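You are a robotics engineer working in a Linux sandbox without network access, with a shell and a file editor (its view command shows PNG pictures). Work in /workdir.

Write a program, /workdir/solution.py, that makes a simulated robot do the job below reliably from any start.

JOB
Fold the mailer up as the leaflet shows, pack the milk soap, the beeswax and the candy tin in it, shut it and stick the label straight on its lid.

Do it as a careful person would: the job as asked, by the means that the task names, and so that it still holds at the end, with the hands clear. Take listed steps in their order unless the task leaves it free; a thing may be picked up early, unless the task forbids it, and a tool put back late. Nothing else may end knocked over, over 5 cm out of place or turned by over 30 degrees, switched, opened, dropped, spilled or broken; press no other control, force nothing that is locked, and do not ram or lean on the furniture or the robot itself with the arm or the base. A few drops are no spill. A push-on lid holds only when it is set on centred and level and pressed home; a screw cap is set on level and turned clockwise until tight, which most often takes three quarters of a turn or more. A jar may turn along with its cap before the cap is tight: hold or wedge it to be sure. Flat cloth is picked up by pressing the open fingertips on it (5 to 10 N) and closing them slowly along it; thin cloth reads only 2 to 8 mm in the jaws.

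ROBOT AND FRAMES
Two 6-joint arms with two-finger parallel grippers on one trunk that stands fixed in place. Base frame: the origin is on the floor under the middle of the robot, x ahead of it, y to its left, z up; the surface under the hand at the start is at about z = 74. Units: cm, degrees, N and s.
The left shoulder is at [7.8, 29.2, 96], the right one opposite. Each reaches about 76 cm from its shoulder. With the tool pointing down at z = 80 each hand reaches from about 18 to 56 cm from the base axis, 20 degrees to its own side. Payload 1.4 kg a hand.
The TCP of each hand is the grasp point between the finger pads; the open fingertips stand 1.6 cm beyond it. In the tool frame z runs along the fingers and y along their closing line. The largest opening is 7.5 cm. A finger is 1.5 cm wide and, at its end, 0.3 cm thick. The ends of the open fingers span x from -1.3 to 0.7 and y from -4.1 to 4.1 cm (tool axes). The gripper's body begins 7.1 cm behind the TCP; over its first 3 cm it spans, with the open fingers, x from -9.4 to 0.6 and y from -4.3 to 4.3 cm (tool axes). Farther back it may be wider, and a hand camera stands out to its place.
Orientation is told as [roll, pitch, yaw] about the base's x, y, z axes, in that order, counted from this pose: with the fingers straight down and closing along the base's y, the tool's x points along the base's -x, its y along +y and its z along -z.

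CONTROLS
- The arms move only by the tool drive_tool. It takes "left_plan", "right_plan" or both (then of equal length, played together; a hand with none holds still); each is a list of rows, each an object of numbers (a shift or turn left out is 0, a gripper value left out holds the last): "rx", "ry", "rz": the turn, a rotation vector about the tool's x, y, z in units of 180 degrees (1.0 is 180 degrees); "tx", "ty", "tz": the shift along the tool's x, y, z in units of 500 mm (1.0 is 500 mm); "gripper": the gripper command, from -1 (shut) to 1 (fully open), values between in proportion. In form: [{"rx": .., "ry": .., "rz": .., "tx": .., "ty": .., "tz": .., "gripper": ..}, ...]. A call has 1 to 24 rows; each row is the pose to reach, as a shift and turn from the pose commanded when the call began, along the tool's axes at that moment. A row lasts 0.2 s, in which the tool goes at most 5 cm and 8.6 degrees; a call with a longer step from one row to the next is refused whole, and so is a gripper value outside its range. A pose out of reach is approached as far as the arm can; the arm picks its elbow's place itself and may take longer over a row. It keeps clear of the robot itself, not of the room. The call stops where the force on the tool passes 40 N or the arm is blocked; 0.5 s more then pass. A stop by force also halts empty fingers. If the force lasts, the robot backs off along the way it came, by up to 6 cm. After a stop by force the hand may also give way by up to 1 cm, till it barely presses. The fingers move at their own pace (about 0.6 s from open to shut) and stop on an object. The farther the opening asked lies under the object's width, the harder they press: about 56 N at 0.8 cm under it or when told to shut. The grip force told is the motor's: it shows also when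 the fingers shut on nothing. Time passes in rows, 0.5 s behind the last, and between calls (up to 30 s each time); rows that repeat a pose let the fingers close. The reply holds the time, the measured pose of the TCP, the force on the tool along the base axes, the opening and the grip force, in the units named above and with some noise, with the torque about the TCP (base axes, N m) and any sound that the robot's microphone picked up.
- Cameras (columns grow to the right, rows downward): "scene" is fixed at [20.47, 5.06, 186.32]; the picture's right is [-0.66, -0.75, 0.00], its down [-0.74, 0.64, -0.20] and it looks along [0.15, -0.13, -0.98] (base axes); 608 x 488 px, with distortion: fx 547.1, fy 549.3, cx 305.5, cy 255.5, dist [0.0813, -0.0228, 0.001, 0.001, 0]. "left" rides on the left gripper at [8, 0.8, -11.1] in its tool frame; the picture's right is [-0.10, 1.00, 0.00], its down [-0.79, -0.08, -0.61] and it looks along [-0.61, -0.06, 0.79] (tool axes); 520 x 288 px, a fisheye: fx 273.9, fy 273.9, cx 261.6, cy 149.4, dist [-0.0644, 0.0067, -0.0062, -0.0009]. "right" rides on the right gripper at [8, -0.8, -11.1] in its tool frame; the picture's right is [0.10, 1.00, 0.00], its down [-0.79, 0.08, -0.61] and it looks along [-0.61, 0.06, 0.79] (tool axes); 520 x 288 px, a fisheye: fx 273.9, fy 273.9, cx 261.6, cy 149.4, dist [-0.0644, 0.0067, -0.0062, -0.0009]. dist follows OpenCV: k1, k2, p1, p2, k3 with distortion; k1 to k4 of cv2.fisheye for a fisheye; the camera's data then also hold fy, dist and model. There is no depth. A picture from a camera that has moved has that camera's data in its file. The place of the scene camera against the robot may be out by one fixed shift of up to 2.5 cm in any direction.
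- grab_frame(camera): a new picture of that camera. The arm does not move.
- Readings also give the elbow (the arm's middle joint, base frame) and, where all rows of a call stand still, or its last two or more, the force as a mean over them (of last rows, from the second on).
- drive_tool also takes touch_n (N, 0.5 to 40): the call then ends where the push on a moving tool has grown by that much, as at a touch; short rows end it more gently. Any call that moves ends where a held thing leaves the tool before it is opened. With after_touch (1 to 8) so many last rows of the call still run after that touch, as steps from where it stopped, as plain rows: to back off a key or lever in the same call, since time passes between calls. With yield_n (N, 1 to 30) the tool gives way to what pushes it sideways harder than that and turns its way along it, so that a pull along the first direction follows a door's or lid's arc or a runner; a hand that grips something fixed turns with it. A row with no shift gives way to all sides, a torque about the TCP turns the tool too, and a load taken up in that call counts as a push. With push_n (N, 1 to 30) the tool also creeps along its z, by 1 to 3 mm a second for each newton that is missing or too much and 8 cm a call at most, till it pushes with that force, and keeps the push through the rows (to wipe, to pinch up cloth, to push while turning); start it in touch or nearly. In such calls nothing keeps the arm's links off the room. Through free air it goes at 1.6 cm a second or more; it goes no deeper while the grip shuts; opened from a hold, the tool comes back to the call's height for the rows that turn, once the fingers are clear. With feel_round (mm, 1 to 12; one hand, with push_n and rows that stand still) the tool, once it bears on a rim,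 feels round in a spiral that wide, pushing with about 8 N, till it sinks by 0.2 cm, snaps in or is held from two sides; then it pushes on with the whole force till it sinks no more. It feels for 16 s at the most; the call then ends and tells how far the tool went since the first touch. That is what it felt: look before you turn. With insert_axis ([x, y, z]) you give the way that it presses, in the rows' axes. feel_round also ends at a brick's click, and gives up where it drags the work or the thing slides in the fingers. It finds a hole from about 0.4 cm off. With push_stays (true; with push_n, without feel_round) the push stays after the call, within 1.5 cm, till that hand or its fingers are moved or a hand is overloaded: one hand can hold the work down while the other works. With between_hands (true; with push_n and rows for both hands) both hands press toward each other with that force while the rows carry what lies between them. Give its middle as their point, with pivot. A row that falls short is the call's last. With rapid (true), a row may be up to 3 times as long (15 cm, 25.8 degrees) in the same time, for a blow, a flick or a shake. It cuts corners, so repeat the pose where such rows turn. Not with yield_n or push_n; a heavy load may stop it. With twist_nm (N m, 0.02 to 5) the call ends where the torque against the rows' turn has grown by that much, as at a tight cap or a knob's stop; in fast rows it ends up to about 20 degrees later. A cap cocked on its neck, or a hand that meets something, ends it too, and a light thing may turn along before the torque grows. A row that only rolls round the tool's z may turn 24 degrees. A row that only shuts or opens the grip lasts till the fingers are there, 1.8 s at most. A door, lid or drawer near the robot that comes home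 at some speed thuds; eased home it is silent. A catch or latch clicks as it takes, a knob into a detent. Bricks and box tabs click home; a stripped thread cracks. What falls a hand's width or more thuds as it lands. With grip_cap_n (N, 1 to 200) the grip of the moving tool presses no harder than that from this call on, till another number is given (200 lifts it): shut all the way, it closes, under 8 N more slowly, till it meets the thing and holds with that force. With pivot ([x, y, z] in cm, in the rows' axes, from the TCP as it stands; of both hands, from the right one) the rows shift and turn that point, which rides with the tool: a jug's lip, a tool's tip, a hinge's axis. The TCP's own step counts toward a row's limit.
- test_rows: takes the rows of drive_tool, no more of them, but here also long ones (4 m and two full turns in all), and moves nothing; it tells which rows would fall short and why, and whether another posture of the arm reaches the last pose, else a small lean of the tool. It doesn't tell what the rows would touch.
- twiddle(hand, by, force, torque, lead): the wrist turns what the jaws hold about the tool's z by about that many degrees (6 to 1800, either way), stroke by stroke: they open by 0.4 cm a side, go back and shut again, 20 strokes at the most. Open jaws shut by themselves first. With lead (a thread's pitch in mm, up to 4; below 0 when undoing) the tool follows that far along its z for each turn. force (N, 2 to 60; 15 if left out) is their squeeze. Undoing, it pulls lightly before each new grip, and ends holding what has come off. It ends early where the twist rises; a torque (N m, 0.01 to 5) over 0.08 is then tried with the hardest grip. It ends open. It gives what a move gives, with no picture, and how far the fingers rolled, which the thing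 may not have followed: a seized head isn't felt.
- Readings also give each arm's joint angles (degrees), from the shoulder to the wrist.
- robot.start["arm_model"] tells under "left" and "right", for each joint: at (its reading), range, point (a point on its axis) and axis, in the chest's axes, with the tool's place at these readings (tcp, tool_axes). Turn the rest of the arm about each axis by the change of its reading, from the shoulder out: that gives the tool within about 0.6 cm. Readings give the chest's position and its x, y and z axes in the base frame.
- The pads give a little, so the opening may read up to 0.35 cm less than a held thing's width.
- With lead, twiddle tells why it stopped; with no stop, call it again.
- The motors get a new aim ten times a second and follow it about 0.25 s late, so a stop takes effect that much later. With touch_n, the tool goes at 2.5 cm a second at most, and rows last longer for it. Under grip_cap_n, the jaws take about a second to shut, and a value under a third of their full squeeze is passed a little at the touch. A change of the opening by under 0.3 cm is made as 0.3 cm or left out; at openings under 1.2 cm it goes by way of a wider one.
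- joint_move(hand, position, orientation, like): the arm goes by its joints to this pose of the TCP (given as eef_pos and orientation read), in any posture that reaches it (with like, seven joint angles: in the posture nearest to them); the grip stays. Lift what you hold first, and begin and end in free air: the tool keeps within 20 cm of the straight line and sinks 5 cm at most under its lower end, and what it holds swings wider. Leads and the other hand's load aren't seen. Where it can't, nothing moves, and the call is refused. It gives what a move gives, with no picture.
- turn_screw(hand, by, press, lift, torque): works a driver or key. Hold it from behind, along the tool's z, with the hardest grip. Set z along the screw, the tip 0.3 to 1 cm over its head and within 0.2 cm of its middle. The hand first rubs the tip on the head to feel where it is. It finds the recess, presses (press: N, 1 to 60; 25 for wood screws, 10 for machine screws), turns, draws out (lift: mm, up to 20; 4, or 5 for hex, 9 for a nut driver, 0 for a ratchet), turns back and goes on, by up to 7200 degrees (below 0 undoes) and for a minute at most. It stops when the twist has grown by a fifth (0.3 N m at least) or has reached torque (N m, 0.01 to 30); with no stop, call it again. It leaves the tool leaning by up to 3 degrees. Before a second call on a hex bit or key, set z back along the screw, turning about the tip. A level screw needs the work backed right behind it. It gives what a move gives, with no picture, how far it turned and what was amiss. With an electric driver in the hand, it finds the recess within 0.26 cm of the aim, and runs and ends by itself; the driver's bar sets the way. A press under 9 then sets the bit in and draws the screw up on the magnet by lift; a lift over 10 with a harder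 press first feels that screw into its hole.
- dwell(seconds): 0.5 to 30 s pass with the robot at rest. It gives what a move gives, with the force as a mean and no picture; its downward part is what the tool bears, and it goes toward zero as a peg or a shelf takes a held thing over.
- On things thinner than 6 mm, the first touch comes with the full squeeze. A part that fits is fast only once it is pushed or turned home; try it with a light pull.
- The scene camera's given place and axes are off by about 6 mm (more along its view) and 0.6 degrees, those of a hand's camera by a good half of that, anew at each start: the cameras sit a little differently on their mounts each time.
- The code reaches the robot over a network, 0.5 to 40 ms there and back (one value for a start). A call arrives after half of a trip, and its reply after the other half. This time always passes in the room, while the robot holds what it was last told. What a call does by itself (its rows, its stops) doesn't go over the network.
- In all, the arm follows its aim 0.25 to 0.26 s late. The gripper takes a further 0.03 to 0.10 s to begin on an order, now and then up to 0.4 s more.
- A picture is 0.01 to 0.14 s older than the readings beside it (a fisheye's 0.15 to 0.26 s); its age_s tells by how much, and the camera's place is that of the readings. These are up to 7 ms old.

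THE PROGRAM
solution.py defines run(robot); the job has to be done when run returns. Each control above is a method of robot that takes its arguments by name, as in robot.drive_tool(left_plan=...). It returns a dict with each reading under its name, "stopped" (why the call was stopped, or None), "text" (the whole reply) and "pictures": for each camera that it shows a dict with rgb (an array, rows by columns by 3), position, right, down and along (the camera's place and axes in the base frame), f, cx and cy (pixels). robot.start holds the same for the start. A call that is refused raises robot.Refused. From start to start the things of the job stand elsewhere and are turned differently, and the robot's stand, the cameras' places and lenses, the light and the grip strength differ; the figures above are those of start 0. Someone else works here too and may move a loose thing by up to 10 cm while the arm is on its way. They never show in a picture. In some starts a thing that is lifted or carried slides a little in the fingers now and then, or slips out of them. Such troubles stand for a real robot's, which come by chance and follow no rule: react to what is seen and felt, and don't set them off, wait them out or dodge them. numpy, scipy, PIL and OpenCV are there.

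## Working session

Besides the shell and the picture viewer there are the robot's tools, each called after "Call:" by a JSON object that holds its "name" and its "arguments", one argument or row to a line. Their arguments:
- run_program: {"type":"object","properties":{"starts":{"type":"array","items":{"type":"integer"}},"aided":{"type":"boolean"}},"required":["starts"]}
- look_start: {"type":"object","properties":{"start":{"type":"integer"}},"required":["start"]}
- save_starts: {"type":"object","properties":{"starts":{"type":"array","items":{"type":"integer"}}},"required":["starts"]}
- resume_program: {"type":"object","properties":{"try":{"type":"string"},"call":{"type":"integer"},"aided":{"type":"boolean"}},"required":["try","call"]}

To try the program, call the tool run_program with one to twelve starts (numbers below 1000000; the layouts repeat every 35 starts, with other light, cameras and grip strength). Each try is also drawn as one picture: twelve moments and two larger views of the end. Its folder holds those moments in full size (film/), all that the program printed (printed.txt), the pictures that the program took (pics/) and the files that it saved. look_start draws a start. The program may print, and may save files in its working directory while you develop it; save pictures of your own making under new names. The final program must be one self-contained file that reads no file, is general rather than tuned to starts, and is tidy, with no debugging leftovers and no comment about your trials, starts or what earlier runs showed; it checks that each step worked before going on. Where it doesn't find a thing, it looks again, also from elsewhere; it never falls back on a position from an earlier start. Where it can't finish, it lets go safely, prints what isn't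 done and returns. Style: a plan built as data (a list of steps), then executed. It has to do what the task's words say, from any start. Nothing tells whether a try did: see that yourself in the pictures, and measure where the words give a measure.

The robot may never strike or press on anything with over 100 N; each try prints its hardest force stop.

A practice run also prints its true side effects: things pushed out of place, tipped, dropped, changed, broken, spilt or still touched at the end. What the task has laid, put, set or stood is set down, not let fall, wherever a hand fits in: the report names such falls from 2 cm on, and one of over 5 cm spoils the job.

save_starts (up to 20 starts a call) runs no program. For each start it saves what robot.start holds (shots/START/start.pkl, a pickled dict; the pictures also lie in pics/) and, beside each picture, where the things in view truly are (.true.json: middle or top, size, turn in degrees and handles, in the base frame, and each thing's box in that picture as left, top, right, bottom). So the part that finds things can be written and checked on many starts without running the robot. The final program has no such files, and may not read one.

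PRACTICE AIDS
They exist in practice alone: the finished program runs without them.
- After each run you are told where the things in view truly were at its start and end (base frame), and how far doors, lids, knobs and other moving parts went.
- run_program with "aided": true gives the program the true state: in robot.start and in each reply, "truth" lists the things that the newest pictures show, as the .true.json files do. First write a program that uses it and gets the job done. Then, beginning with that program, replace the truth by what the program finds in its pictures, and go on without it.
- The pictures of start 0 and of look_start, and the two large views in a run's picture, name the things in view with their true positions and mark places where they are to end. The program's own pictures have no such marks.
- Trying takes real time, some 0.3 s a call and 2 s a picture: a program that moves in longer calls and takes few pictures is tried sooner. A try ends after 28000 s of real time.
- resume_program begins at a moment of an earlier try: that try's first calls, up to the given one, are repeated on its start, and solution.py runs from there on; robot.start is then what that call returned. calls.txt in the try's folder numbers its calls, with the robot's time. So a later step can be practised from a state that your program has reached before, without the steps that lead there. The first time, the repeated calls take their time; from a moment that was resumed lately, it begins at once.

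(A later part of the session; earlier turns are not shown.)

```bash
cd /workdir && ls; wc -l solution.py; tail -30 solution.py; ls runs | tail -5
```

```text
dev
pics
runs
shots
solution.py
src
start0
tools
2675 solution.py
        finally: note('glance')
    def sighted(s, picture, name, *a):
        r = super().sighted(picture, name, *a); note('sighted', name=name, found=r, pose=(picture.position, picture.axes))
        t = tsite(name, 90 * (name == 'label')); tr(' SEEN', name, D.pic[1], r, '' if r is None else 'd %s' % np.r_[r[:2] - t[:2], wrap(r[2] - t[2], 180)]); return r
    def back_off(s):
        pr('TROUBLE', sys.exc_info()[1], '|', state()); s.rig.robot.grab_frame(camera='scene'); super().back_off()
_cal = calibrate
def calibrate(arm, sights):
    n = _cal(arm, sights); tr(' CAL', n, len(sights), arm.error); return n
_fl = fit_label
def fit_label(*a):
    r = _fl(*a); tr(' LABEL', r, 'expected', a[3], thing('label')); return r
_cp = choose_peeling
def choose_peeling(*a):
    r = _cp(*a); tr(' PEEL', tuple(r[0]), r[1:]); return r
_cs = choose_site
def choose_site(*a):
    r = _cs(*a); tr(' SITE', r[0], round(r[1], 2)); return r
def _wrap(i, st):
    def act(job, *a):
        if i < D.skip: return
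        D.skip = 0
        D.states[i, D.calls] = pickle.dumps(snapshot(job)); tr('STEP', i, st.name); save(); st.action(job, *a)
    return st._replace(action=act)
PLAN = [_wrap(i, p) for i, p in enumerate(PLAN)]
_run = run
def run(robot):
    try: _run(Spy(robot))
    except Exception: print(traceback.format_exc()[-900:]); tr(traceback.format_exc())
    finally: pr('END', state(), *[thing(n) for n in (*ITEMS, 'label') if STOP > 21]); save()
060_start14
060_start15
060_start25
060_start4
061_start15
```

Call:
{"name": "run_program", "arguments": {
  "starts": [40,45,46,48,49,50,51,55,47,52,54,58],
  "aided": true
}}

```text
start 40: the program ran to its end; ended at 1603 s after 598 calls; force stops 0; side effects: order drops is still touched; picture: runs/062_start40/film.png
truly, at the start (base frame, cm): mailer middle [32.5, 0.7, 74.1], turned -108.0 degrees; milk soap middle [27.0, 38.2, 75.0], turned -126.0 degrees; mailer inside top [32.9, 0.6, 74.3], turned -108.0 degrees; beeswax middle [37.3, 32.4, 74.8], turned 40.0 degrees; candy tin middle [37.9, 48.3, 74.9], turned 132.0 degrees; label middle [47.2, -26.6, 81.5], turned -87.0 degrees; mailer front wall middle [24.1, 3.5, 74.1], turned to 0.0 degrees (shut 90.0, open 0.0); mailer right outer wall middle [28.5, -11.2, 74.1], turned to -0.0 degrees (shut 90.0, open 0.0); mailer right front ear middle [20.6, -7.4, 74.1], turned to -0.0 degrees (shut 90.0, open 0.0); mailer right wall top middle [27.4, -14.6, 74.1], turned to 0.0 degrees (shut 90.0, open 0.0); mailer back wall middle [41.0, -2.1, 74.1], turned to -0.0 degrees (shut 90.0, open 0.0); mailer right back ear middle [37.2, -13.0, 74.1], turned to 0.0 degrees (shut 90.0, open 0.0); mailer right inner wall middle [26.3, -18.0, 74.1], turned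 to 0.0 degrees (shut 90.0, open 0.0); mailer left front ear middle [27.9, 14.4, 74.1], turned to -0.0 degrees (shut 90.0, open 0.0); mailer left outer wall middle [36.5, 12.7, 74.1], turned to -0.0 degrees (shut 90.0, open 0.0); mailer left back ear middle [44.5, 8.9, 74.1], turned to 0.0 degrees (shut 90.0, open 0.0)
truly, at the end (base frame, cm): mailer middle [43.5, -1.2, 74.1], turned -90.0 degrees; milk soap middle [44.1, -5.2, 75.3], turned -178.0 degrees; mailer inside top [43.9, -1.2, 74.3], turned -90.0 degrees; beeswax middle [43.7, 4.3, 75.1], turned -3.0 degrees; candy tin middle [47.0, 59.2, 74.9], turned -170.0 degrees; label middle [47.2, -26.6, 81.5], turned -87.0 degrees; potted basil middle [76.0, 59.0, 82.2], turned -90.0 degrees; label feeder middle [51.0, -26.4, 77.7], turned -87.0 degrees; mailer right lid wing middle [49.2, -11.8, 86.2], turned to 1.3 degrees (shut 90.0, open 0.0); mailer right wall top middle [43.6, -10.2, 80.7], turned to 87.7 degrees (shut 90.0, open 0.0)
truly, parts that move: mailer front wall turns from 90 (shut) to 0 (open) degrees: 0 at the start, 0 to 144.2 on the way, 90.5 at the end; mailer right outer wall turns from 90 (shut) to 0 (open) degrees: -0 at the start, -0 to 90.4 on the way, 89.6 at the end; mailer right front ear turns from 90 (shut) to 0 (open) degrees: -0 at the start, -21.2 to 161.9 on the way, 89.5 at the end; mailer right wall top turns from 90 (shut) to 0 (open) degrees: 0 at the start, 0 to 92.5 on the way, 87.7 at the end; mailer back wall turns from 90 (shut) to 0 (open) degrees: -0 at the start, -0 to 145.8 on the way, 89.4 at the end; mailer right back ear turns from 90 (shut) to 0 (open) degrees: 0 at the start, -25.7 to 150 on the way, 89.5 at the end; mailer right inner wall turns from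 90 (shut) to 0 (open) degrees: 0 at the start, 0 to 111.4 on the way, 91.6 at the end; mailer left front ear turns from 90 (shut) to 0 (open) degrees: -0 at the start, -21.2 to 160.9 on the way, 89.5 at the end
Trouble in "turn the blank across the table": the mailer does not get to its place
 467 #167 TROUBLE the mailer does not get to its place | M[37.1 15.4 98. ] t0 
Trouble in "turn the blank across the table": the mailer does not get to its place
 807 #269 TROUBLE the mailer does not get to its place | M[37.2 16.5 97. ] t0 
, site)
    ~~~~~~~~~~~~~^^^^^^^^^^^^^
  File "solution.py", line 2621, in _m
    try: _move(s, entry, site)
         ~~~~~^^^^^^^^^^^^^^^^
  File "solution.py", line 1979, in move
    self.follow({hand: track + entry.hold * track[-1:] for hand, track in tracks.items()},
    ~~~~~~~~~~~^^^^^^^^^^^^^^^^^^^^^^^^^^^^^^^^^^^^^^^^^^^^^^^^^^^^^^^^^^^^^^^^^^^^^^^^^^^
                **entry.options)
                ^^^^^^^^^^^^^^^^
  File "solution.py", line 1963, in follow
    self.call('drive_tool', **plans, **options)
    ~~~~~~~~~^^^^^^^^^^^^^^^^^^^^^^^^^^^^^^^^^^
  File "solution.py", line 1898, in call
    reply = getattr(self.robot, control)(**arguments)
  File "solution.py", line 2600, in f
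    if rep.get('time', 0) > _G.get('TMAX', 1500) + D.t0: raise RuntimeError('time cap')
                                                         ^^^^^^^^^^^^^^^^^^^^^^^^^^^^^^
RuntimeError: time cap

1599 #598 END M[43.5 -1.2  0. ] t0  milk soap inM [ 0.6 -4.   1.3] yaw 2 tilt 0 beeswax inM [0.2 5.5 1.1] yaw -3 tilt 0 candy tin inM [ 3.4 60.5  0.9] yaw 10 tilt 0 label inM [  3.7 -25.4   7.5] yaw 3 tilt 0

start 45: the program ran to its end; ended at 1117 s after 514 calls; force stops 0; side effects: none; picture: runs/062_start45/film.png
truly, at the start (base frame, cm): mailer middle [38.7, 4.4, 74.1], turned -65.0 degrees; milk soap middle [36.3, 37.4, 75.0], turned -18.0 degrees; mailer inside top [39.0, 4.6, 74.3], turned -65.0 degrees; beeswax middle [40.3, 27.4, 74.8], turned 90.0 degrees; candy tin middle [47.6, 30.8, 74.9], turned -179.0 degrees; label middle [45.7, -25.5, 81.5], turned -96.0 degrees; mailer front wall middle [30.7, 0.6, 74.1], turned to 0.0 degrees (shut 90.0, open 0.0); mailer right front ear middle [35.7, -9.8, 74.1], turned to 0.0 degrees (shut 90.0, open 0.0); mailer left front ear middle [25.8, 11.0, 74.2], turned to 0.0 degrees (shut 90.0, open 0.0); mailer right outer wall middle [44.1, -7.0, 74.2], turned to 0.0 degrees (shut 90.0, open 0.0); mailer left inner wall middle [30.2, 22.2, 74.2], turned to -0.0 degrees (shut 90.0, open 0.0); mailer right wall top middle [45.6, -10.2, 74.2], turned to -0.0 degrees (shut 90.0, open 0.0); mailer left outer wall middle [33.3, 15.8, 74.2], turned to 0.0 degrees (shut 90.0, open 0.0); mailer left wall top middle [31.7, 19.0, 74.2], turned to -0.0 degrees (shut 90.0, open 0.0); mailer right inner wall middle [47.1, -13.4, 74.2], turned to -0.0 degrees (shut 90.0, open 0.0); mailer back wall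 middle [46.7, 8.2, 74.2], turned to -0.0 degrees (shut 90.0, open 0.0)
truly, at the end (base frame, cm): mailer inside top [44.2, -0.1, 74.3], turned -90.0 degrees; candy tin middle [42.8, 1.0, 75.2], turned -165.0 degrees; label middle [43.8, -0.3, 80.7], turned -89.0 degrees; label feeder middle [49.4, -25.8, 77.7], turned -96.0 degrees
truly, parts that move: mailer front wall turns from 90 (shut) to 0 (open) degrees: 0 at the start, 0 to 146.6 on the way, 89.4 at the end; mailer right front ear turns from 90 (shut) to 0 (open) degrees: 0 at the start, -27.9 to 161.5 on the way, 89.5 at the end; mailer left front ear turns from 90 (shut) to 0 (open) degrees: 0 at the start, -27.9 to 160.9 on the way, 89.5 at the end; mailer right outer wall turns from 90 (shut) to 0 (open) degrees: 0 at the start, 0 to 90.4 on the way, 89.6 at the end; mailer left inner wall turns from 90 (shut) to 0 (open) degrees: -0 at the start, -0 to 110.7 on the way, 86.9 at the end; mailer right wall top turns from 90 (shut) to 0 (open) degrees: -0 at the start, -0 to 98.3 on the way, 88.2 at the end; mailer left outer wall turns from 90 (shut) to 0 (open) degrees: 0 at the start, 0 to 90.4 on the way, 89.6 at the end; mailer left wall top turns from 90 (shut) to 0 (open) degrees: -0 at the start, -0 to 98.4 on the way, 92.5 at the end
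Trouble in "turn the blank across the table": the left hand is 0.0 cm open
 129 #59 TROUBLE the left hand is 0.0 cm open | M[38.7  4.4 25. ] t0 
The label lies 0.1 cm off the middle of the lid, turned by 1 degrees.
The mailer is folded, packed, shut and labelled.
1117 #514 END M[44.  -0.1  0. ] t0 Lw 89 lid 92 Rw 89 tuck 88 milk soap inM [ 0.8 -4.4  1.3] yaw 4 tilt 0 beeswax inM [-0.1  6.2  1.1] yaw -7 tilt 0 candy tin inM [-1.2  1.1  1.2] yaw 15 tilt 0 label inM [-0.2 -0.2  6.7] yaw 1 tilt 2

start 46: the program ran to its end; ended at 1047 s after 478 calls; force stops 0; side effects: none; picture: runs/062_start46/film.png
truly, at the start (base frame, cm): mailer middle [38.1, -0.4, 74.1], turned -25.0 degrees; milk soap middle [50.8, 43.5, 75.0], turned 15.0 degrees; mailer inside top [38.2, 0.0, 74.3], turned -25.0 degrees; beeswax middle [40.6, 36.6, 74.8], turned -156.0 degrees; candy tin middle [65.2, 24.5, 74.9], turned 124.0 degrees; label middle [32.4, -33.7, 81.5], turned -91.0 degrees; mailer left front ear middle [23.9, -3.4, 74.1], turned to -0.0 degrees (shut 90.0, open 0.0); mailer left outer wall middle [26.7, 5.0, 74.1], turned to -0.0 degrees (shut 90.0, open 0.0); mailer front wall middle [34.3, -8.4, 74.1], turned to 0.0 degrees (shut 90.0, open 0.0); mailer left wall top middle [23.5, 6.6, 74.1], turned to -0.0 degrees (shut 90.0, open 0.0); mailer left inner wall middle [20.3, 8.1, 74.1], turned to -0.0 degrees (shut 90.0, open 0.0); mailer left back ear middle [31.4, 12.5, 74.1], turned to 0.0 degrees (shut 90.0, open 0.0); mailer back wall middle [41.9, 7.7, 74.1], turned to -0.0 degrees (shut 90.0, open 0.0); mailer right front ear middle [44.7, -13.2, 74.1], turned to -0.0 degrees (shut 90.0, open 0.0); mailer right outer wall middle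 [49.5, -5.8, 74.1], turned to -0.0 degrees (shut 90.0, open 0.0); mailer left lid wing middle [36.1, 20.1, 74.1], turned to 0.0 degrees (shut 90.0, open 0.0)
truly, at the end (base frame, cm): mailer inside top [44.3, 0.6, 74.3], turned -93.0 degrees; candy tin middle [43.4, 1.7, 75.2], turned 116.0 degrees; label middle [44.0, 0.7, 80.6], turned -93.0 degrees; label feeder middle [36.2, -33.8, 77.7], turned -91.0 degrees
truly, parts that move: mailer left front ear turns from 90 (shut) to 0 (open) degrees: -0 at the start, -27.9 to 160.8 on the way, 89.5 at the end; mailer left outer wall turns from 90 (shut) to 0 (open) degrees: -0 at the start, -0 to 90.4 on the way, 89.6 at the end; mailer front wall turns from 90 (shut) to 0 (open) degrees: 0 at the start, 0 to 147 on the way, 89.4 at the end; mailer left wall top turns from 90 (shut) to 0 (open) degrees: -0 at the start, -0 to 98.3 on the way, 91 at the end; mailer left inner wall turns from 90 (shut) to 0 (open) degrees: -0 at the start, -0 to 111.4 on the way, 88.4 at the end; mailer left back ear turns from 90 (shut) to 0 (open) degrees: 0 at the start, -27.9 to 168.2 on the way, 89.5 at the end; mailer back wall turns from 90 (shut) to 0 (open) degrees: -0 at the start, -0 to 147 on the way, 90.9 at the end; mailer right front ear turns from 90 (shut) to 0 (open) degrees: -0 at the start, -27.9 to 160.7 on the way, 89.5 at the end
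The label lies 0.1 cm off the middle of the lid, turned by 0 degrees.
The mailer is folded, packed, shut and labelled.
1047 #478 END M[44.1  0.6 -3. ] t0 Lw 89 lid 92 Rw 89 tuck 88 milk soap inM [ 0.3 -4.7  1.3] yaw 0 tilt 0 beeswax inM [0.2 6.1 1.1] yaw -7 tilt 0 candy tin inM [-0.8  1.1  1.2] yaw -61 tilt 0 label inM [-0.1  0.1  6.6] yaw 0 tilt 2

start 48: the program ran to its end; ended at 1046 s after 466 calls; force stops 0; side effects: none; picture: runs/062_start48/film.png
truly, at the start (base frame, cm): mailer middle [38.4, 9.7, 74.1], turned -96.0 degrees; milk soap middle [28.9, 46.0, 75.0], turned 119.0 degrees; mailer inside top [38.8, 9.7, 74.3], turned -96.0 degrees; beeswax middle [68.8, 28.5, 74.8], turned -135.0 degrees; candy tin middle [53.8, 29.7, 74.9], turned 146.0 degrees; label middle [49.1, -20.2, 81.5], turned -103.0 degrees; mailer right front ear middle [28.5, -0.8, 74.1], turned to -0.0 degrees (shut 90.0, open 0.0); mailer right wall top middle [36.7, -6.4, 74.1], turned to 0.0 degrees (shut 90.0, open 0.0); mailer right outer wall middle [37.1, -2.8, 74.1], turned to -0.0 degrees (shut 90.0, open 0.0); mailer right inner wall middle [36.4, -9.9, 74.1], turned to 0.0 degrees (shut 90.0, open 0.0); mailer front wall middle [29.6, 10.6, 74.1], turned to 0.0 degrees (shut 90.0, open 0.0); mailer right back ear middle [45.9, -2.6, 74.1], turned to 0.0 degrees (shut 90.0, open 0.0); mailer left front ear middle [30.9, 22.1, 74.1], turned to -0.0 degrees (shut 90.0, open 0.0); mailer left inner wall middle [40.5, 29.3, 74.1], turned to 0.0 degrees (shut 90.0, open 0.0); mailer left wall top middle [40.1, 25.8, 74.1], turned to 0.0 degrees (shut 90.0, open 0.0); mailer left outer wall middle [39.7, 22.2, 74.1], turned to -0.0 degrees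 (shut 90.0, open 0.0)
truly, at the end (base frame, cm): mailer middle [45.0, 0.4, 74.1], turned -90.0 degrees; milk soap middle [45.8, -4.0, 75.3], turned 2.0 degrees; mailer inside top [45.4, 0.4, 74.3], turned -90.0 degrees; beeswax middle [45.4, 5.9, 75.1], turned 174.0 degrees; candy tin middle [45.5, 64.9, 74.9], turned 165.0 degrees; label middle [49.1, -20.2, 81.5], turned -103.0 degrees
truly, parts that move: mailer right front ear turns from 90 (shut) to 0 (open) degrees: -0 at the start, -27.7 to 162.5 on the way, 89.5 at the end; mailer right wall top turns from 90 (shut) to 0 (open) degrees: 0 at the start, 0 to 98.2 on the way, 88.3 at the end; mailer right outer wall turns from 90 (shut) to 0 (open) degrees: -0 at the start, -0 to 90.4 on the way, 89.6 at the end; mailer right inner wall turns from 90 (shut) to 0 (open) degrees: 0 at the start, 0 to 111.4 on the way, 91.1 at the end; mailer front wall turns from 90 (shut) to 0 (open) degrees: 0 at the start, 0 to 146.5 on the way, 90.1 at the end; mailer right back ear turns from 90 (shut) to 0 (open) degrees: 0 at the start, -27.9 to 152.2 on the way, 89.5 at the end; mailer left front ear turns from 90 (shut) to 0 (open) degrees: -0 at the start, -27.7 to 161.1 on the way, 89.5 at the end; mailer left inner wall turns from 90 (shut) to 0 (open) degrees: 0 at the start, 0 to 111.4 on the way, 90.4 at the end
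Trouble in "turn the blank across the table": the left hand is 1.17 cm open
 161 #70 TROUBLE the left hand is 1.17 cm open | M[38.4  9.7 -6. ] t0 
Trouble in "pack the candy tin": the left hand is 0.0 cm open
 986 #420 TROUBLE the left hand is 0.0 cm open | M[45.   0.4  0. ] t0 
Trouble in "pack the candy tin": the table is not in view
1005 #434 TROUBLE the table is not in view | M[45.   0.4  0. ] t0 
Trouble in "pack the candy tin": the table is not in view
1022 #447 TROUBLE the table is not in view | M[45.   0.4  0. ] t0 
Trouble in "pack the candy tin": the table is not in view
1039 #460 TROUBLE the table is not in view | M[45.   0.4  0. ] t0 
Not done: pack the candy tin; place the box for closing; shut the lid with its wings and its flap inside; peel the label off; lay the label on the lid; press the label down
1046 #466 END M[45.   0.4  0. ] t0  milk soap inM [ 0.8 -4.4  1.3] yaw 2 tilt 0 beeswax inM [0.4 5.5 1.1] yaw -6 tilt 0 candy tin inM [ 0.5 64.5  0.9] yaw -15 tilt 0 label inM [  4.1 -20.6   7.5] yaw -13 tilt 0

start 49: the program ran to its end; ended at 1059 s after 473 calls; force stops 0; side effects: none; picture: runs/062_start49/film.png
truly, at the start (base frame, cm): mailer middle [38.8, -8.2, 74.1], turned -32.0 degrees; milk soap middle [41.4, 47.0, 75.0], turned 109.0 degrees; mailer inside top [39.1, -7.9, 74.3], turned -32.0 degrees; beeswax middle [46.0, 34.6, 74.8], turned -68.0 degrees; candy tin middle [49.5, 24.2, 74.9], turned -55.0 degrees; label middle [34.5, -43.0, 81.5], turned -72.0 degrees; mailer left outer wall middle [28.2, -1.5, 74.1], turned to -0.0 degrees (shut 90.0, open 0.0); mailer front wall middle [34.1, -15.7, 74.1], turned to 0.0 degrees (shut 90.0, open 0.0); mailer left front ear middle [24.4, -9.5, 74.1],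 turned to -0.0 degrees (shut 90.0, open 0.0); mailer left wall top middle [25.2, 0.4, 74.1], turned to -0.0 degrees (shut 90.0, open 0.0); mailer back wall middle [43.6, -0.7, 74.1], turned to -0.0 degrees (shut 90.0, open 0.0); mailer left back ear middle [33.8, 5.3, 74.1], turned to 0.0 degrees (shut 90.0, open 0.0); mailer left inner wall middle [22.2, 2.3, 74.1], turned to -0.0 degrees (shut 90.0, open 0.0); mailer right front ear middle [43.9, -21.8, 74.1], turned to -0.0 degrees (shut 90.0, open 0.0); mailer right outer wall middle [49.5, -15.0, 74.1], turned to -0.0 degrees (shut 90.0, open 0.0); mailer right back ear middle [53.2, -7.0, 74.1], turned to 0.0 degrees (shut 90.0, open 0.0)
truly, at the end (base frame, cm): mailer inside top [45.2, 0.9, 74.3], turned -90.0 degrees; candy tin middle [44.2, 1.5, 75.2], turned -2.0 degrees; label middle [45.0, 1.2, 80.6], turned -90.0 degrees; label feeder middle [38.1, -41.8, 77.7], turned -72.0 degrees
truly, parts that move: mailer left outer wall turns from 90 (shut) to 0 (open) degrees: -0 at the start, -0 to 90.4 on the way, 89.6 at the end; mailer front wall turns from 90 (shut) to 0 (open) degrees: 0 at the start, 0 to 145.6 on the way, 89.4 at the end; mailer left front ear turns from 90 (shut) to 0 (open) degrees: -0 at the start, -25.2 to 160.8 on the way, 89.5 at the end; mailer left wall top turns from 90 (shut) to 0 (open) degrees: -0 at the start, -0 to 98.1 on the way, 91.8 at the end; mailer back wall turns from 90 (shut) to 0 (open) degrees: -0 at the start, -0 to 147.3 on the way, 90.9 at the end; mailer left back ear turns from 90 (shut) to 0 (open) degrees: 0 at the start, -28.4 to 161.1 on the way, 89.5 at the end; mailer left inner wall turns from 90 (shut) to 0 (open) degrees: -0 at the start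, -0 to 111 on the way, 87.6 at the end; mailer right front ear turns from 90 (shut) to 0 (open) degrees: -0 at the start, -25.2 to 161.4 on the way, 89.5 at the end
The label lies 0.2 cm off the middle of the lid, turned by 1 degrees.
The mailer is folded, packed, shut and labelled.
1059 #473 END M[44.8  0.9  0. ] t0 Lw 89 lid 92 Rw 89 tuck 88 milk soap inM [ 0.5 -4.1  1.3] yaw 2 tilt 0 beeswax inM [1.  5.1 1.1] yaw -6 tilt 0 candy tin inM [-0.6  0.6  1.2] yaw -2 tilt 0 label inM [0.2 0.3 6.6] yaw 0 tilt 2

start 50: the program ran to its end; ended at 1285 s after 559 calls; force stops 0; side effects: none; picture: runs/062_start50/film.png
truly, at the start (base frame, cm): mailer middle [27.0, -1.0, 74.1], turned -103.0 degrees; milk soap middle [36.4, 34.8, 75.0], turned -71.0 degrees; mailer inside top [27.4, -1.1, 74.3], turned -103.0 degrees; beeswax middle [47.6, 21.1, 74.8], turned 63.0 degrees; candy tin middle [42.6, 49.2, 74.9], turned 32.0 degrees; label middle [30.4, -32.9, 81.5], turned -90.0 degrees; mailer back wall middle [35.7, -3.0, 74.1], turned to -0.0 degrees (shut 90.0, open 0.0); mailer front wall middle [18.3, 0.9, 74.1], turned to 0.0 degrees (shut 90.0, open 0.0); mailer right outer wall middle [24.2, -13.3, 74.1], turned to -0.0 degrees (shut 90.0, open 0.0); mailer right back ear middle [33.0, -14.2, 74.1], turned to 0.0 degrees (shut 90.0, open 0.0); mailer left inner wall middle [31.3, 18.2, 74.1], turned to 0.0 degrees (shut 90.0, open 0.0); mailer right front ear middle [15.9, -10.3, 74.1], turned to -0.0 degrees (shut 90.0, open 0.0); mailer right wall top middle [23.4, -16.8, 74.1], turned to 0.0 degrees (shut 90.0, open 0.0); mailer left outer wall middle [29.7, 11.3, 74.1], turned to -0.0 degrees (shut 90.0, open 0.0); mailer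 left back ear middle [38.0, 8.3, 74.1], turned to 0.0 degrees (shut 90.0, open 0.0); mailer left wall top middle [30.5, 14.8, 74.1], turned to 0.0 degrees (shut 90.0, open 0.0)
truly, at the end (base frame, cm): mailer inside top [46.3, -0.5, 74.3], turned -92.0 degrees; candy tin middle [45.6, 0.5, 75.2], turned -6.0 degrees; label middle [45.5, -0.5, 80.6], turned -91.0 degrees; label feeder middle [34.2, -32.9, 77.7], turned -90.0 degrees
truly, parts that move: mailer back wall turns from 90 (shut) to 0 (open) degrees: -0 at the start, -0 to 145.7 on the way, 90.9 at the end; mailer front wall turns from 90 (shut) to 0 (open) degrees: 0 at the start, 0 to 146.9 on the way, 89.4 at the end; mailer right outer wall turns from 90 (shut) to 0 (open) degrees: -0 at the start, -0 to 90.4 on the way, 89.6 at the end; mailer right back ear turns from 90 (shut) to 0 (open) degrees: 0 at the start, -25.6 to 150.3 on the way, 89.5 at the end; mailer left inner wall turns from 90 (shut) to 0 (open) degrees: 0 at the start, 0 to 111 on the way, 88.4 at the end; mailer right front ear turns from 90 (shut) to 0 (open) degrees: -0 at the start, -27.9 to 162.2 on the way, 89.5 at the end; mailer right wall top turns from 90 (shut) to 0 (open) degrees: 0 at the start, 0 to 91.7 on the way, 88.4 at the end; mailer left outer wall turns from 90 (shut) to 0 (open) degrees: -0 at the start, -0 to 90.4 on the way, 89.6 at the end
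Trouble in "pack the milk soap": the milk soap is not in the box
 945 #394 TROUBLE the milk soap is not in the box | M[46.3 -3.3  0. ] t0 
The label lies 0.3 cm off the middle of the lid, turned by 0 degrees.
The mailer is folded, packed, shut and labelled.
1284 #559 END M[46.  -0.5 -2. ] t0 Lw 89 lid 92 Rw 89 tuck 88 milk soap inM [ 0.9 -4.7  1.3] yaw 5 tilt 0 beeswax inM [0.1 6.  1.1] yaw -6 tilt 0 candy tin inM [-0.4  1.   1.2] yaw -4 tilt 0 label inM [-0.5 -0.   6.6] yaw 1 tilt 2

start 51: the program ran to its end; ended at 1373 s after 585 calls; force stops 0; side effects: none; picture: runs/062_start51/film.png
truly, at the start (base frame, cm): mailer middle [46.3, 20.8, 74.1], turned -107.0 degrees; milk soap middle [41.2, 54.8, 75.0], turned -18.0 degrees; mailer inside top [46.7, 20.7, 74.3], turned -107.0 degrees; beeswax middle [75.7, 36.4, 74.8], turned -87.0 degrees; candy tin middle [76.7, 22.5, 74.9], turned 5.0 degrees; label middle [63.0, -22.8, 81.5], turned -111.0 degrees; mailer right inner wall middle [40.4, 2.0, 74.1], turned to 0.0 degrees (shut 90.0, open 0.0); mailer front wall middle [37.8, 23.4, 74.1], turned to 0.0 degrees (shut 90.0, open 0.0); mailer right wall top middle [41.5, 5.3, 74.1], turned to 0.0 degrees (shut 90.0, open 0.0); mailer right front ear middle [34.5, 12.4, 74.1], turned to -0.0 degrees (shut 90.0, open 0.0); mailer left front ear middle [41.4, 34.4, 74.1], turned to -0.0 degrees (shut 90.0, open 0.0); mailer right outer wall middle [42.5, 8.8, 74.1], turned to -0.0 degrees (shut 90.0, open 0.0); mailer left outer wall middle [50.1, 32.8, 74.1], turned to -0.0 degrees (shut 90.0, open 0.0); mailer right back ear middle [51.2, 7.2, 74.1], turned to 0.0 degrees (shut 90.0, open 0.0); mailer left wall top middle [51.1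, 36.2, 74.1], turned to 0.0 degrees (shut 90.0, open 0.0); mailer left inner wall middle [52.2, 39.6, 74.1], turned to 0.0 degrees (shut 90.0, open 0.0)
truly, at the end (base frame, cm): mailer inside top [44.9, -0.5, 74.3], turned -92.0 degrees; candy tin middle [44.3, -0.1, 75.2], turned 3.0 degrees; label middle [44.6, -0.6, 80.6], turned -91.0 degrees
truly, parts that move: mailer right inner wall turns from 90 (shut) to 0 (open) degrees: 0 at the start, 0 to 111.2 on the way, 91 at the end; mailer front wall turns from 90 (shut) to 0 (open) degrees: 0 at the start, 0 to 145.2 on the way, 89.4 at the end; mailer right wall top turns from 90 (shut) to 0 (open) degrees: 0 at the start, 0 to 91.7 on the way, 88.4 at the end; mailer right front ear turns from 90 (shut) to 0 (open) degrees: -0 at the start, -23.8 to 162 on the way, 89.5 at the end; mailer left front ear turns from 90 (shut) to 0 (open) degrees: -0 at the start, -23.8 to 161.1 on the way, 89.5 at the end; mailer right outer wall turns from 90 (shut) to 0 (open) degrees: -0 at the start, -0 to 90.4 on the way, 89.6 at the end; mailer left outer wall turns from 90 (shut) to 0 (open) degrees: -0 at the start, -0 to 90.4 on the way, 89.6 at the end; mailer right back ear turns from 90 (shut) to 0 (open) degrees: 0 at the start, -27.2 to 149.1 on the way, 89.5 at the end
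Trouble in "turn the blank across the table": the left hand is 0.0 cm open
 126 #55 TROUBLE the left hand is 0.0 cm open | M[ 38.8  19.  -13. ] t0 
Trouble in "turn the blank across the table": the mailer does not get to its place
 528 #190 TROUBLE the mailer does not get to its place | M[46.9  4.8 92. ] t0 
The label lies 0.3 cm off the middle of the lid, turned by 0 degrees.
The mailer is folded, packed, shut and labelled.
1373 #585 END M[44.6 -0.5 -2. ] t0 Lw 89 lid 92 Rw 89 tuck 88 milk soap inM [ 0.8 -5.1  1.3] yaw 1 tilt 0 beeswax inM [0.2 5.1 1.1] yaw -6 tilt 0 candy tin inM [-0.3  0.4  1.2] yaw 5 tilt 0 label inM [ 0.  -0.1  6.6] yaw 1 tilt 2

start 55: the program ran to its end; ended at 1096 s after 494 calls; force stops 0; side effects: none; picture: runs/062_start55/film.png
truly, at the start (base frame, cm): mailer middle [40.3, 5.4, 74.1], turned -100.0 degrees; milk soap middle [44.1, 38.7, 75.0], turned 91.0 degrees; mailer inside top [40.7, 5.3, 74.3], turned -100.0 degrees; beeswax middle [64.3, 43.6, 74.8], turned 45.0 degrees; candy tin middle [58.1, 24.3, 74.9], turned 137.0 degrees; label middle [48.9, -23.0, 81.5], turned -52.0 degrees; mailer right front ear middle [29.6, -4.4, 74.1], turned to -0.0 degrees (shut 90.0, open 0.0); mailer right outer wall middle [38.1, -7.0, 74.1], turned to -0.0 degrees (shut 90.0, open 0.0); mailer front wall middle [31.6, 7.0, 74.1], turned to 0.0 degrees (shut 90.0, open 0.0); mailer right wall top middle [37.4, -10.6, 74.1], turned to 0.0 degrees (shut 90.0, open 0.0); mailer right inner wall middle [36.8, -14.0, 74.1], turned to 0.0 degrees (shut 90.0, open 0.0); mailer left front ear middle [33.8, 18.3, 74.1], turned to -0.0 degrees (shut 90.0, open 0.0); mailer right back ear middle [46.9, -7.5, 74.1],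 turned to 0.0 degrees (shut 90.0, open 0.0); mailer left inner wall middle [43.9, 24.7, 74.1], turned to 0.0 degrees (shut 90.0, open 0.0); mailer left wall top middle [43.3, 21.3, 74.1], turned to 0.0 degrees (shut 90.0, open 0.0); mailer left outer wall middle [42.6, 17.7, 74.1], turned to -0.0 degrees (shut 90.0, open 0.0)
truly, at the end (base frame, cm): mailer inside top [43.8, -0.1, 74.3], turned -91.0 degrees; candy tin middle [42.7, 1.2, 75.2], turned 166.0 degrees; label middle [43.4, 0.0, 80.7], turned -91.0 degrees; label feeder middle [51.9, -20.7, 77.7], turned -52.0 degrees
truly, parts that move: mailer right front ear turns from 90 (shut) to 0 (open) degrees: -0 at the start, -27.9 to 162.3 on the way, 89.5 at the end; mailer right outer wall turns from 90 (shut) to 0 (open) degrees: -0 at the start, -0 to 90.4 on the way, 89.6 at the end; mailer front wall turns from 90 (shut) to 0 (open) degrees: 0 at the start, 0 to 146.6 on the way, 89.4 at the end; mailer right wall top turns from 90 (shut) to 0 (open) degrees: 0 at the start, 0 to 97.9 on the way, 86.7 at the end; mailer right inner wall turns from 90 (shut) to 0 (open) degrees: 0 at the start, 0 to 110.5 on the way, 92.7 at the end; mailer left front ear turns from 90 (shut) to 0 (open) degrees: -0 at the start, -27.9 to 160.2 on the way, 89.5 at the end; mailer right back ear turns from 90 (shut) to 0 (open) degrees: 0 at the start, -28.7 to 153.2 on the way, 89.5 at the end; mailer left inner wall turns from 90 (shut) to 0 (open) degrees: 0 at the start, 0 to 110.9 on the way, 86.5 at the end
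Trouble in "find the blank, the items and the label": the blank is not to be seen
  10 #5 TROUBLE the blank is not to be seen | M[ 40.3   5.4 -10. ] t0 
The label lies 0.1 cm off the middle of the lid, turned by 0 degrees.
The mailer is folded, packed, shut and labelled.
1096 #494 END M[43.5  0.  -1. ] t0 Lw 89 lid 92 Rw 89 tuck 88 milk soap inM [ 0.2 -4.5  1.3] yaw 2 tilt 0 beeswax inM [0.6 6.1 1.1] yaw -7 tilt 0 candy tin inM [-0.8  1.2  1.2] yaw -13 tilt 0 label inM [-0.1 -0.   6.7] yaw 0 tilt 2

start 47: the program ran to its end; ended at 1048 s after 464 calls; force stops 0; side effects: none; picture: runs/062_start47/film.png
truly, at the start (base frame, cm): mailer middle [43.8, 7.3, 74.1], turned -125.0 degrees; milk soap middle [65.2, 49.3, 75.0], turned -92.0 degrees; mailer inside top [44.2, 7.1, 74.3], turned -125.0 degrees; beeswax middle [47.6, 55.0, 74.8], turned 54.0 degrees; candy tin middle [61.9, 37.4, 74.9], turned 71.0 degrees; label middle [68.8, -27.5, 81.5], turned -91.0 degrees; mailer right front ear middle [30.0, 3.0, 74.1], turned to -0.0 degrees (shut 90.0, open 0.0); mailer right inner wall middle [32.4, -8.8, 74.1], turned to 0.0 degrees (shut 90.0, open 0.0); mailer right wall top middle [34.5, -5.9, 74.1], turned to 0.0 degrees (shut 90.0, open 0.0); mailer right outer wall middle [36.5, -3.0, 74.1], turned to -0.0 degrees (shut 90.0, open 0.0); mailer right back ear middle [44.3, -7.1, 74.1], turned to 0.0 degrees (shut 90.0, open 0.0); mailer front wall middle [36.6, 12.4, 74.1], turned to 0.0 degrees (shut 90.0, open 0.0); mailer back wall middle [51.1, 2.2, 74.1], turned to -0.0 degrees (shut 90.0, open 0.0); mailer right lid wing middle [52.1, -11.6, 74.1], turned to 0.0 degrees (shut 90.0, open 0.0); mailer left front ear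 middle [43.3, 21.8, 74.1], turned to -0.0 degrees (shut 90.0, open 0.0); mailer lid middle [58.2, -2.9, 74.1], turned to -0.0 degrees (shut 90.0, open 0.0)
truly, at the end (base frame, cm): mailer inside top [45.1, -0.3, 74.3], turned -89.0 degrees; candy tin middle [44.4, 1.0, 75.2], turned 62.0 degrees; label middle [45.1, -0.4, 80.6], turned -89.0 degrees
truly, parts that move: mailer right front ear turns from 90 (shut) to 0 (open) degrees: -0 at the start, -27.9 to 161.7 on the way, 89.5 at the end; mailer right inner wall turns from 90 (shut) to 0 (open) degrees: 0 at the start, 0 to 110.8 on the way, 91.9 at the end; mailer right wall top turns from 90 (shut) to 0 (open) degrees: 0 at the start, 0 to 97.6 on the way, 87.5 at the end; mailer right outer wall turns from 90 (shut) to 0 (open) degrees: -0 at the start, -0 to 90.4 on the way, 89.6 at the end; mailer right back ear turns from 90 (shut) to 0 (open) degrees: 0 at the start, -27.9 to 152 on the way, 89.5 at the end; mailer front wall turns from 90 (shut) to 0 (open) degrees: 0 at the start, 0 to 146.9 on the way, 89.4 at the end; mailer back wall turns from 90 (shut) to 0 (open) degrees: -0 at the start, -0 to 147.1 on the way, 90.9 at the end; mailer right lid wing turns from 90 (shut) to 0 (open) degrees: 0 at the start, 0 to 94.7 on the way, 89.1 at the end
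The label lies 0.5 cm off the middle of the lid, turned by 0 degrees.
The mailer is folded, packed, shut and labelled.
1048 #464 END M[44.8 -0.2  1. ] t0 Lw 89 lid 92 Rw 89 tuck 88 milk soap inM [ 0.4 -4.5  1.3] yaw 3 tilt 0 beeswax inM [0.  6.3 1.1] yaw -5 tilt 0 candy tin inM [-0.4  1.2  1.2] yaw 61 tilt 0 label inM [ 0.3 -0.2  6.6] yaw 0 tilt 2

start 52: the program ran to its end; ended at 1153 s after 515 calls; force stops 0; side effects: none; picture: runs/062_start52/film.png
truly, at the start (base frame, cm): mailer middle [29.5, 7.2, 74.1], turned -86.0 degrees; milk soap middle [41.2, 41.0, 75.0], turned 152.0 degrees; mailer inside top [29.9, 7.3, 74.3], turned -86.0 degrees; beeswax middle [48.2, 49.4, 74.8], turned 173.0 degrees; candy tin middle [46.1, 32.8, 74.9], turned 176.0 degrees; label middle [37.2, -37.1, 81.5], turned -59.0 degrees; mailer right outer wall middle [30.4, -5.3, 74.1], turned to -0.0 degrees (shut 90.0, open 0.0); mailer front wall middle [20.7, 6.6, 74.1], turned to 0.0 degrees (shut 90.0, open 0.0); mailer right front ear middle [21.6, -4.9, 74.1], turned to -0.0 degrees (shut 90.0, open 0.0); mailer right wall top middle [30.7, -8.9, 74.1], turned to 0.0 degrees (shut 90.0, open 0.0); mailer left inner wall middle [28.1, 26.9, 74.1], turned to 0.0 degrees (shut 90.0, open 0.0); mailer right back ear middle [39.1, -3.6, 74.1], turned to 0.0 degrees (shut 90.0, open 0.0); mailer back wall middle [38.4, 7.9, 74.1], turned to -0.0 degrees (shut 90.0, open 0.0); mailer right inner wall middle [31.0, -12.4, 74.1], turned to 0.0 degrees (shut 90.0, open 0.0); mailer left wall top middle [28.3, 23.4, 74.1], turned to 0.0 degrees (shut 90.0, open 0.0); mailer left back ear middle [37.4, 19.4, 74.1], turned to 0.0 degrees (shut 90.0,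 open 0.0)
truly, at the end (base frame, cm): mailer inside top [45.0, -0.1, 74.3], turned -91.0 degrees; candy tin middle [43.9, 1.0, 75.2], turned 173.0 degrees; label middle [44.7, -0.1, 80.6], turned -92.0 degrees; label feeder middle [40.4, -35.1, 77.7], turned -59.0 degrees
truly, parts that move: mailer right outer wall turns from 90 (shut) to 0 (open) degrees: -0 at the start, -0 to 90.4 on the way, 89.6 at the end; mailer front wall turns from 90 (shut) to 0 (open) degrees: 0 at the start, 0 to 143.7 on the way, 89.4 at the end; mailer right front ear turns from 90 (shut) to 0 (open) degrees: -0 at the start, -19.9 to 161.3 on the way, 89.5 at the end; mailer right wall top turns from 90 (shut) to 0 (open) degrees: 0 at the start, 0 to 95.5 on the way, 88.5 at the end; mailer left inner wall turns from 90 (shut) to 0 (open) degrees: 0 at the start, 0 to 111.2 on the way, 86.2 at the end; mailer right back ear turns from 90 (shut) to 0 (open) degrees: 0 at the start, -27.9 to 150 on the way, 89.5 at the end; mailer back wall turns from 90 (shut) to 0 (open) degrees: -0 at the start, -0 to 146.7 on the way, 90.9 at the end; mailer right inner wall turns from 90 (shut) to 0 (open) degrees: 0 at the start, 0 to 110.6 on the way, 90.8 at the end
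The label lies 0.2 cm off the middle of the lid, turned by 0 degrees.
The mailer is folded, packed, shut and labelled.
1153 #515 END M[44.7  0.  -1. ] t0 Lw 89 lid 92 Rw 89 tuck 88 milk soap inM [ 0.6 -4.4  1.3] yaw 2 tilt 0 beeswax inM [0.4 5.5 1.1] yaw -3 tilt 0 candy tin inM [-0.8  1.   1.2] yaw -6 tilt 0 label inM [ 0.  -0.1  6.6] yaw -1 tilt 2

start 54: the program ran to its end; ended at 1120 s after 485 calls; force stops 0; side effects: none; picture: runs/062_start54/film.png
truly, at the start (base frame, cm): mailer middle [50.3, -0.8, 74.1], turned 143.0 degrees; milk soap middle [51.3, 30.5, 75.0], turned -16.0 degrees; mailer inside top [50.1, -1.1, 74.3], turned 143.0 degrees; beeswax middle [38.2, 44.3, 74.8], turned -171.0 degrees; candy tin middle [50.2, 53.1, 74.9], turned -43.0 degrees; label middle [47.3, -37.5, 81.5], turned -78.0 degrees; label feeder middle [51.0, -36.7, 77.7], turned -78.0 degrees; mailer tuck flap middle [34.7, -21.6, 74.1], turned to -0.0 degrees (shut 90.0, open 0.0); mailer right inner wall middle [34.6, 11.1, 74.1], turned to 0.0 degrees (shut 90.0, open 0.0); mailer right wall top middle [37.4, 8.9, 74.1], turned to 0.0 degrees (shut 90.0, open 0.0); mailer right front ear middle [46.4, 13.1, 74.1], turned to -0.0 degrees (shut 90.0, open 0.0); mailer right outer wall middle [40.3, 6.8, 74.1], turned to -0.0 degrees (shut 90.0, open 0.0); mailer left lid wing middle [48.2, -21.3, 74.1], turned to 0.0 degrees (shut 90.0, open 0.0); mailer lid middle [39.7, -14.9, 74.1], turned to -0.0 degrees (shut 90.0, open 0.0); mailer right back ear middle [35.9, -0.9, 74.1], turned to 0.0 degrees (shut 90.0, open 0.0); mailer right lid wing middle [31.2, -8.5, 74.1], turned to 0.0 degrees (shut 90.0, open 0.0)
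truly, at the end (base frame, cm): mailer inside top [45.9, -3.1, 74.3], turned -90.0 degrees; candy tin middle [45.7, -2.4, 75.2], turned -74.0 degrees; label middle [46.1, -3.0, 80.6], turned -92.0 degrees; label feeder middle [51.0, -36.6, 77.7], turned -78.0 degrees
truly, parts that move: mailer tuck flap turns from 90 (shut) to 0 (open) degrees: -0 at the start, -0.7 to 131.1 on the way, 88.3 at the end; mailer right inner wall turns from 90 (shut) to 0 (open) degrees: 0 at the start, 0 to 111.2 on the way, 95 at the end; mailer right wall top turns from 90 (shut) to 0 (open) degrees: 0 at the start, 0 to 89 on the way, 84.4 at the end; mailer right front ear turns from 90 (shut) to 0 (open) degrees: -0 at the start, -19.7 to 162.5 on the way, 89.5 at the end; mailer right outer wall turns from 90 (shut) to 0 (open) degrees: -0 at the start, -0.1 to 90.4 on the way, 89.6 at the end; mailer left lid wing turns from 90 (shut) to 0 (open) degrees: 0 at the start, 0 to 93.1 on the way, 89.1 at the end; mailer lid turns from 90 (shut) to 0 (open) degrees: -0 at the start, -3.5 to 91.5 on the way, 91.5 at the end; mailer right back ear turns from 90 (shut) to 0 (open) degrees: 0 at the start, -27.9 to 146.9 on the way, 89.5 at the end
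The label lies 0.8 cm off the middle of the lid, turned by 2 degrees.
The mailer is folded, packed, shut and labelled.
1120 #485 END M[45.5 -2.9  0. ] t0 Lw 89 lid 92 Rw 89 tuck 88 milk soap inM [ 0.9 -4.4  1.3] yaw 0 tilt 0 beeswax inM [-0.8  4.8  1.1] yaw 0 tilt 0 candy tin inM [0.2 0.5 1.2] yaw -74 tilt 0 label inM [ 0.6 -0.1  6.6] yaw -2 tilt 2

start 58: the program ran to its end; ended at 1132 s after 496 calls; force stops 0; side effects: none; picture: runs/062_start58/film.png
truly, at the start (base frame, cm): mailer middle [35.1, 4.5, 74.1], turned -109.0 degrees; milk soap middle [36.8, 42.2, 75.0], turned -21.0 degrees; mailer inside top [35.5, 4.3, 74.3], turned -109.0 degrees; beeswax middle [54.5, 45.0, 74.8], turned 123.0 degrees; candy tin middle [57.5, 23.5, 74.9], turned -157.0 degrees; label middle [56.3, -34.6, 81.5], turned -60.0 degrees; mailer right outer wall middle [31.0, -7.5, 74.1], turned to -0.0 degrees (shut 90.0, open 0.0); mailer right front ear middle [23.0, -3.6, 74.1], turned to -0.0 degrees (shut 90.0, open 0.0); mailer right wall top middle [29.8, -10.8, 74.1], turned to 0.0 degrees (shut 90.0, open 0.0); mailer left front ear middle [30.5, 18.2, 74.1], turned to -0.0 degrees (shut 90.0, open 0.0); mailer right inner wall middle [28.7, -14.2, 74.1], turned to 0.0 degrees (shut 90.0, open 0.0); mailer left wall top middle [40.3, 19.8, 74.1], turned to 0.0 degrees (shut 90.0, open 0.0); mailer left inner wall middle [41.5, 23.1, 74.1], turned to 0.0 degrees (shut 90.0, open 0.0); mailer left outer wall middle [39.2, 16.4, 74.1], turned to -0.0 degrees (shut 90.0, open 0.0); mailer right back ear middle [39.6, -9.3, 74.1], turned to 0.0 degrees (shut 90.0, open 0.0); mailer front wall middle [26.7, 7.3, 74.1], turned to 0.0 degrees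 (shut 90.0, open 0.0)
truly, at the end (base frame, cm): mailer inside top [44.5, -0.4, 74.3], turned -93.0 degrees; candy tin middle [43.8, 0.9, 75.2], turned -143.0 degrees; label middle [44.5, -0.1, 80.6], turned -92.0 degrees
truly, parts that move: mailer right outer wall turns from 90 (shut) to 0 (open) degrees: -0 at the start, -0 to 90.4 on the way, 89.6 at the end; mailer right front ear turns from 90 (shut) to 0 (open) degrees: -0 at the start, -17.8 to 162.3 on the way, 89.5 at the end; mailer right wall top turns from 90 (shut) to 0 (open) degrees: 0 at the start, 0 to 97.7 on the way, 87.7 at the end; mailer left front ear turns from 90 (shut) to 0 (open) degrees: -0 at the start, -17.8 to 161.3 on the way, 89.5 at the end; mailer right inner wall turns from 90 (shut) to 0 (open) degrees: 0 at the start, 0 to 111 on the way, 91.7 at the end; mailer left wall top turns from 90 (shut) to 0 (open) degrees: 0 at the start, 0 to 98.3 on the way, 90.3 at the end; mailer left inner wall turns from 90 (shut) to 0 (open) degrees: 0 at the start, 0 to 111.4 on the way, 89.1 at the end; mailer left outer wall turns from 90 (shut) to 0 (open) degrees: -0 at the start, -0 to 90.4 on the way, 89.6 at the end
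The label lies 0.4 cm off the middle of the lid, turned by 2 degrees.
The mailer is folded, packed, shut and labelled.
1132 #496 END M[44.3 -0.3 -2. ] t0 Lw 89 lid 92 Rw 89 tuck 88 milk soap inM [ 0.2 -4.3  1.3] yaw -1 tilt 0 beeswax inM [0.1 5.3 1.1] yaw -4 tilt 0 candy tin inM [-0.5  1.2  1.2] yaw 39 tilt 0 label inM [0.2 0.2 6.6] yaw 0 tilt 2
```

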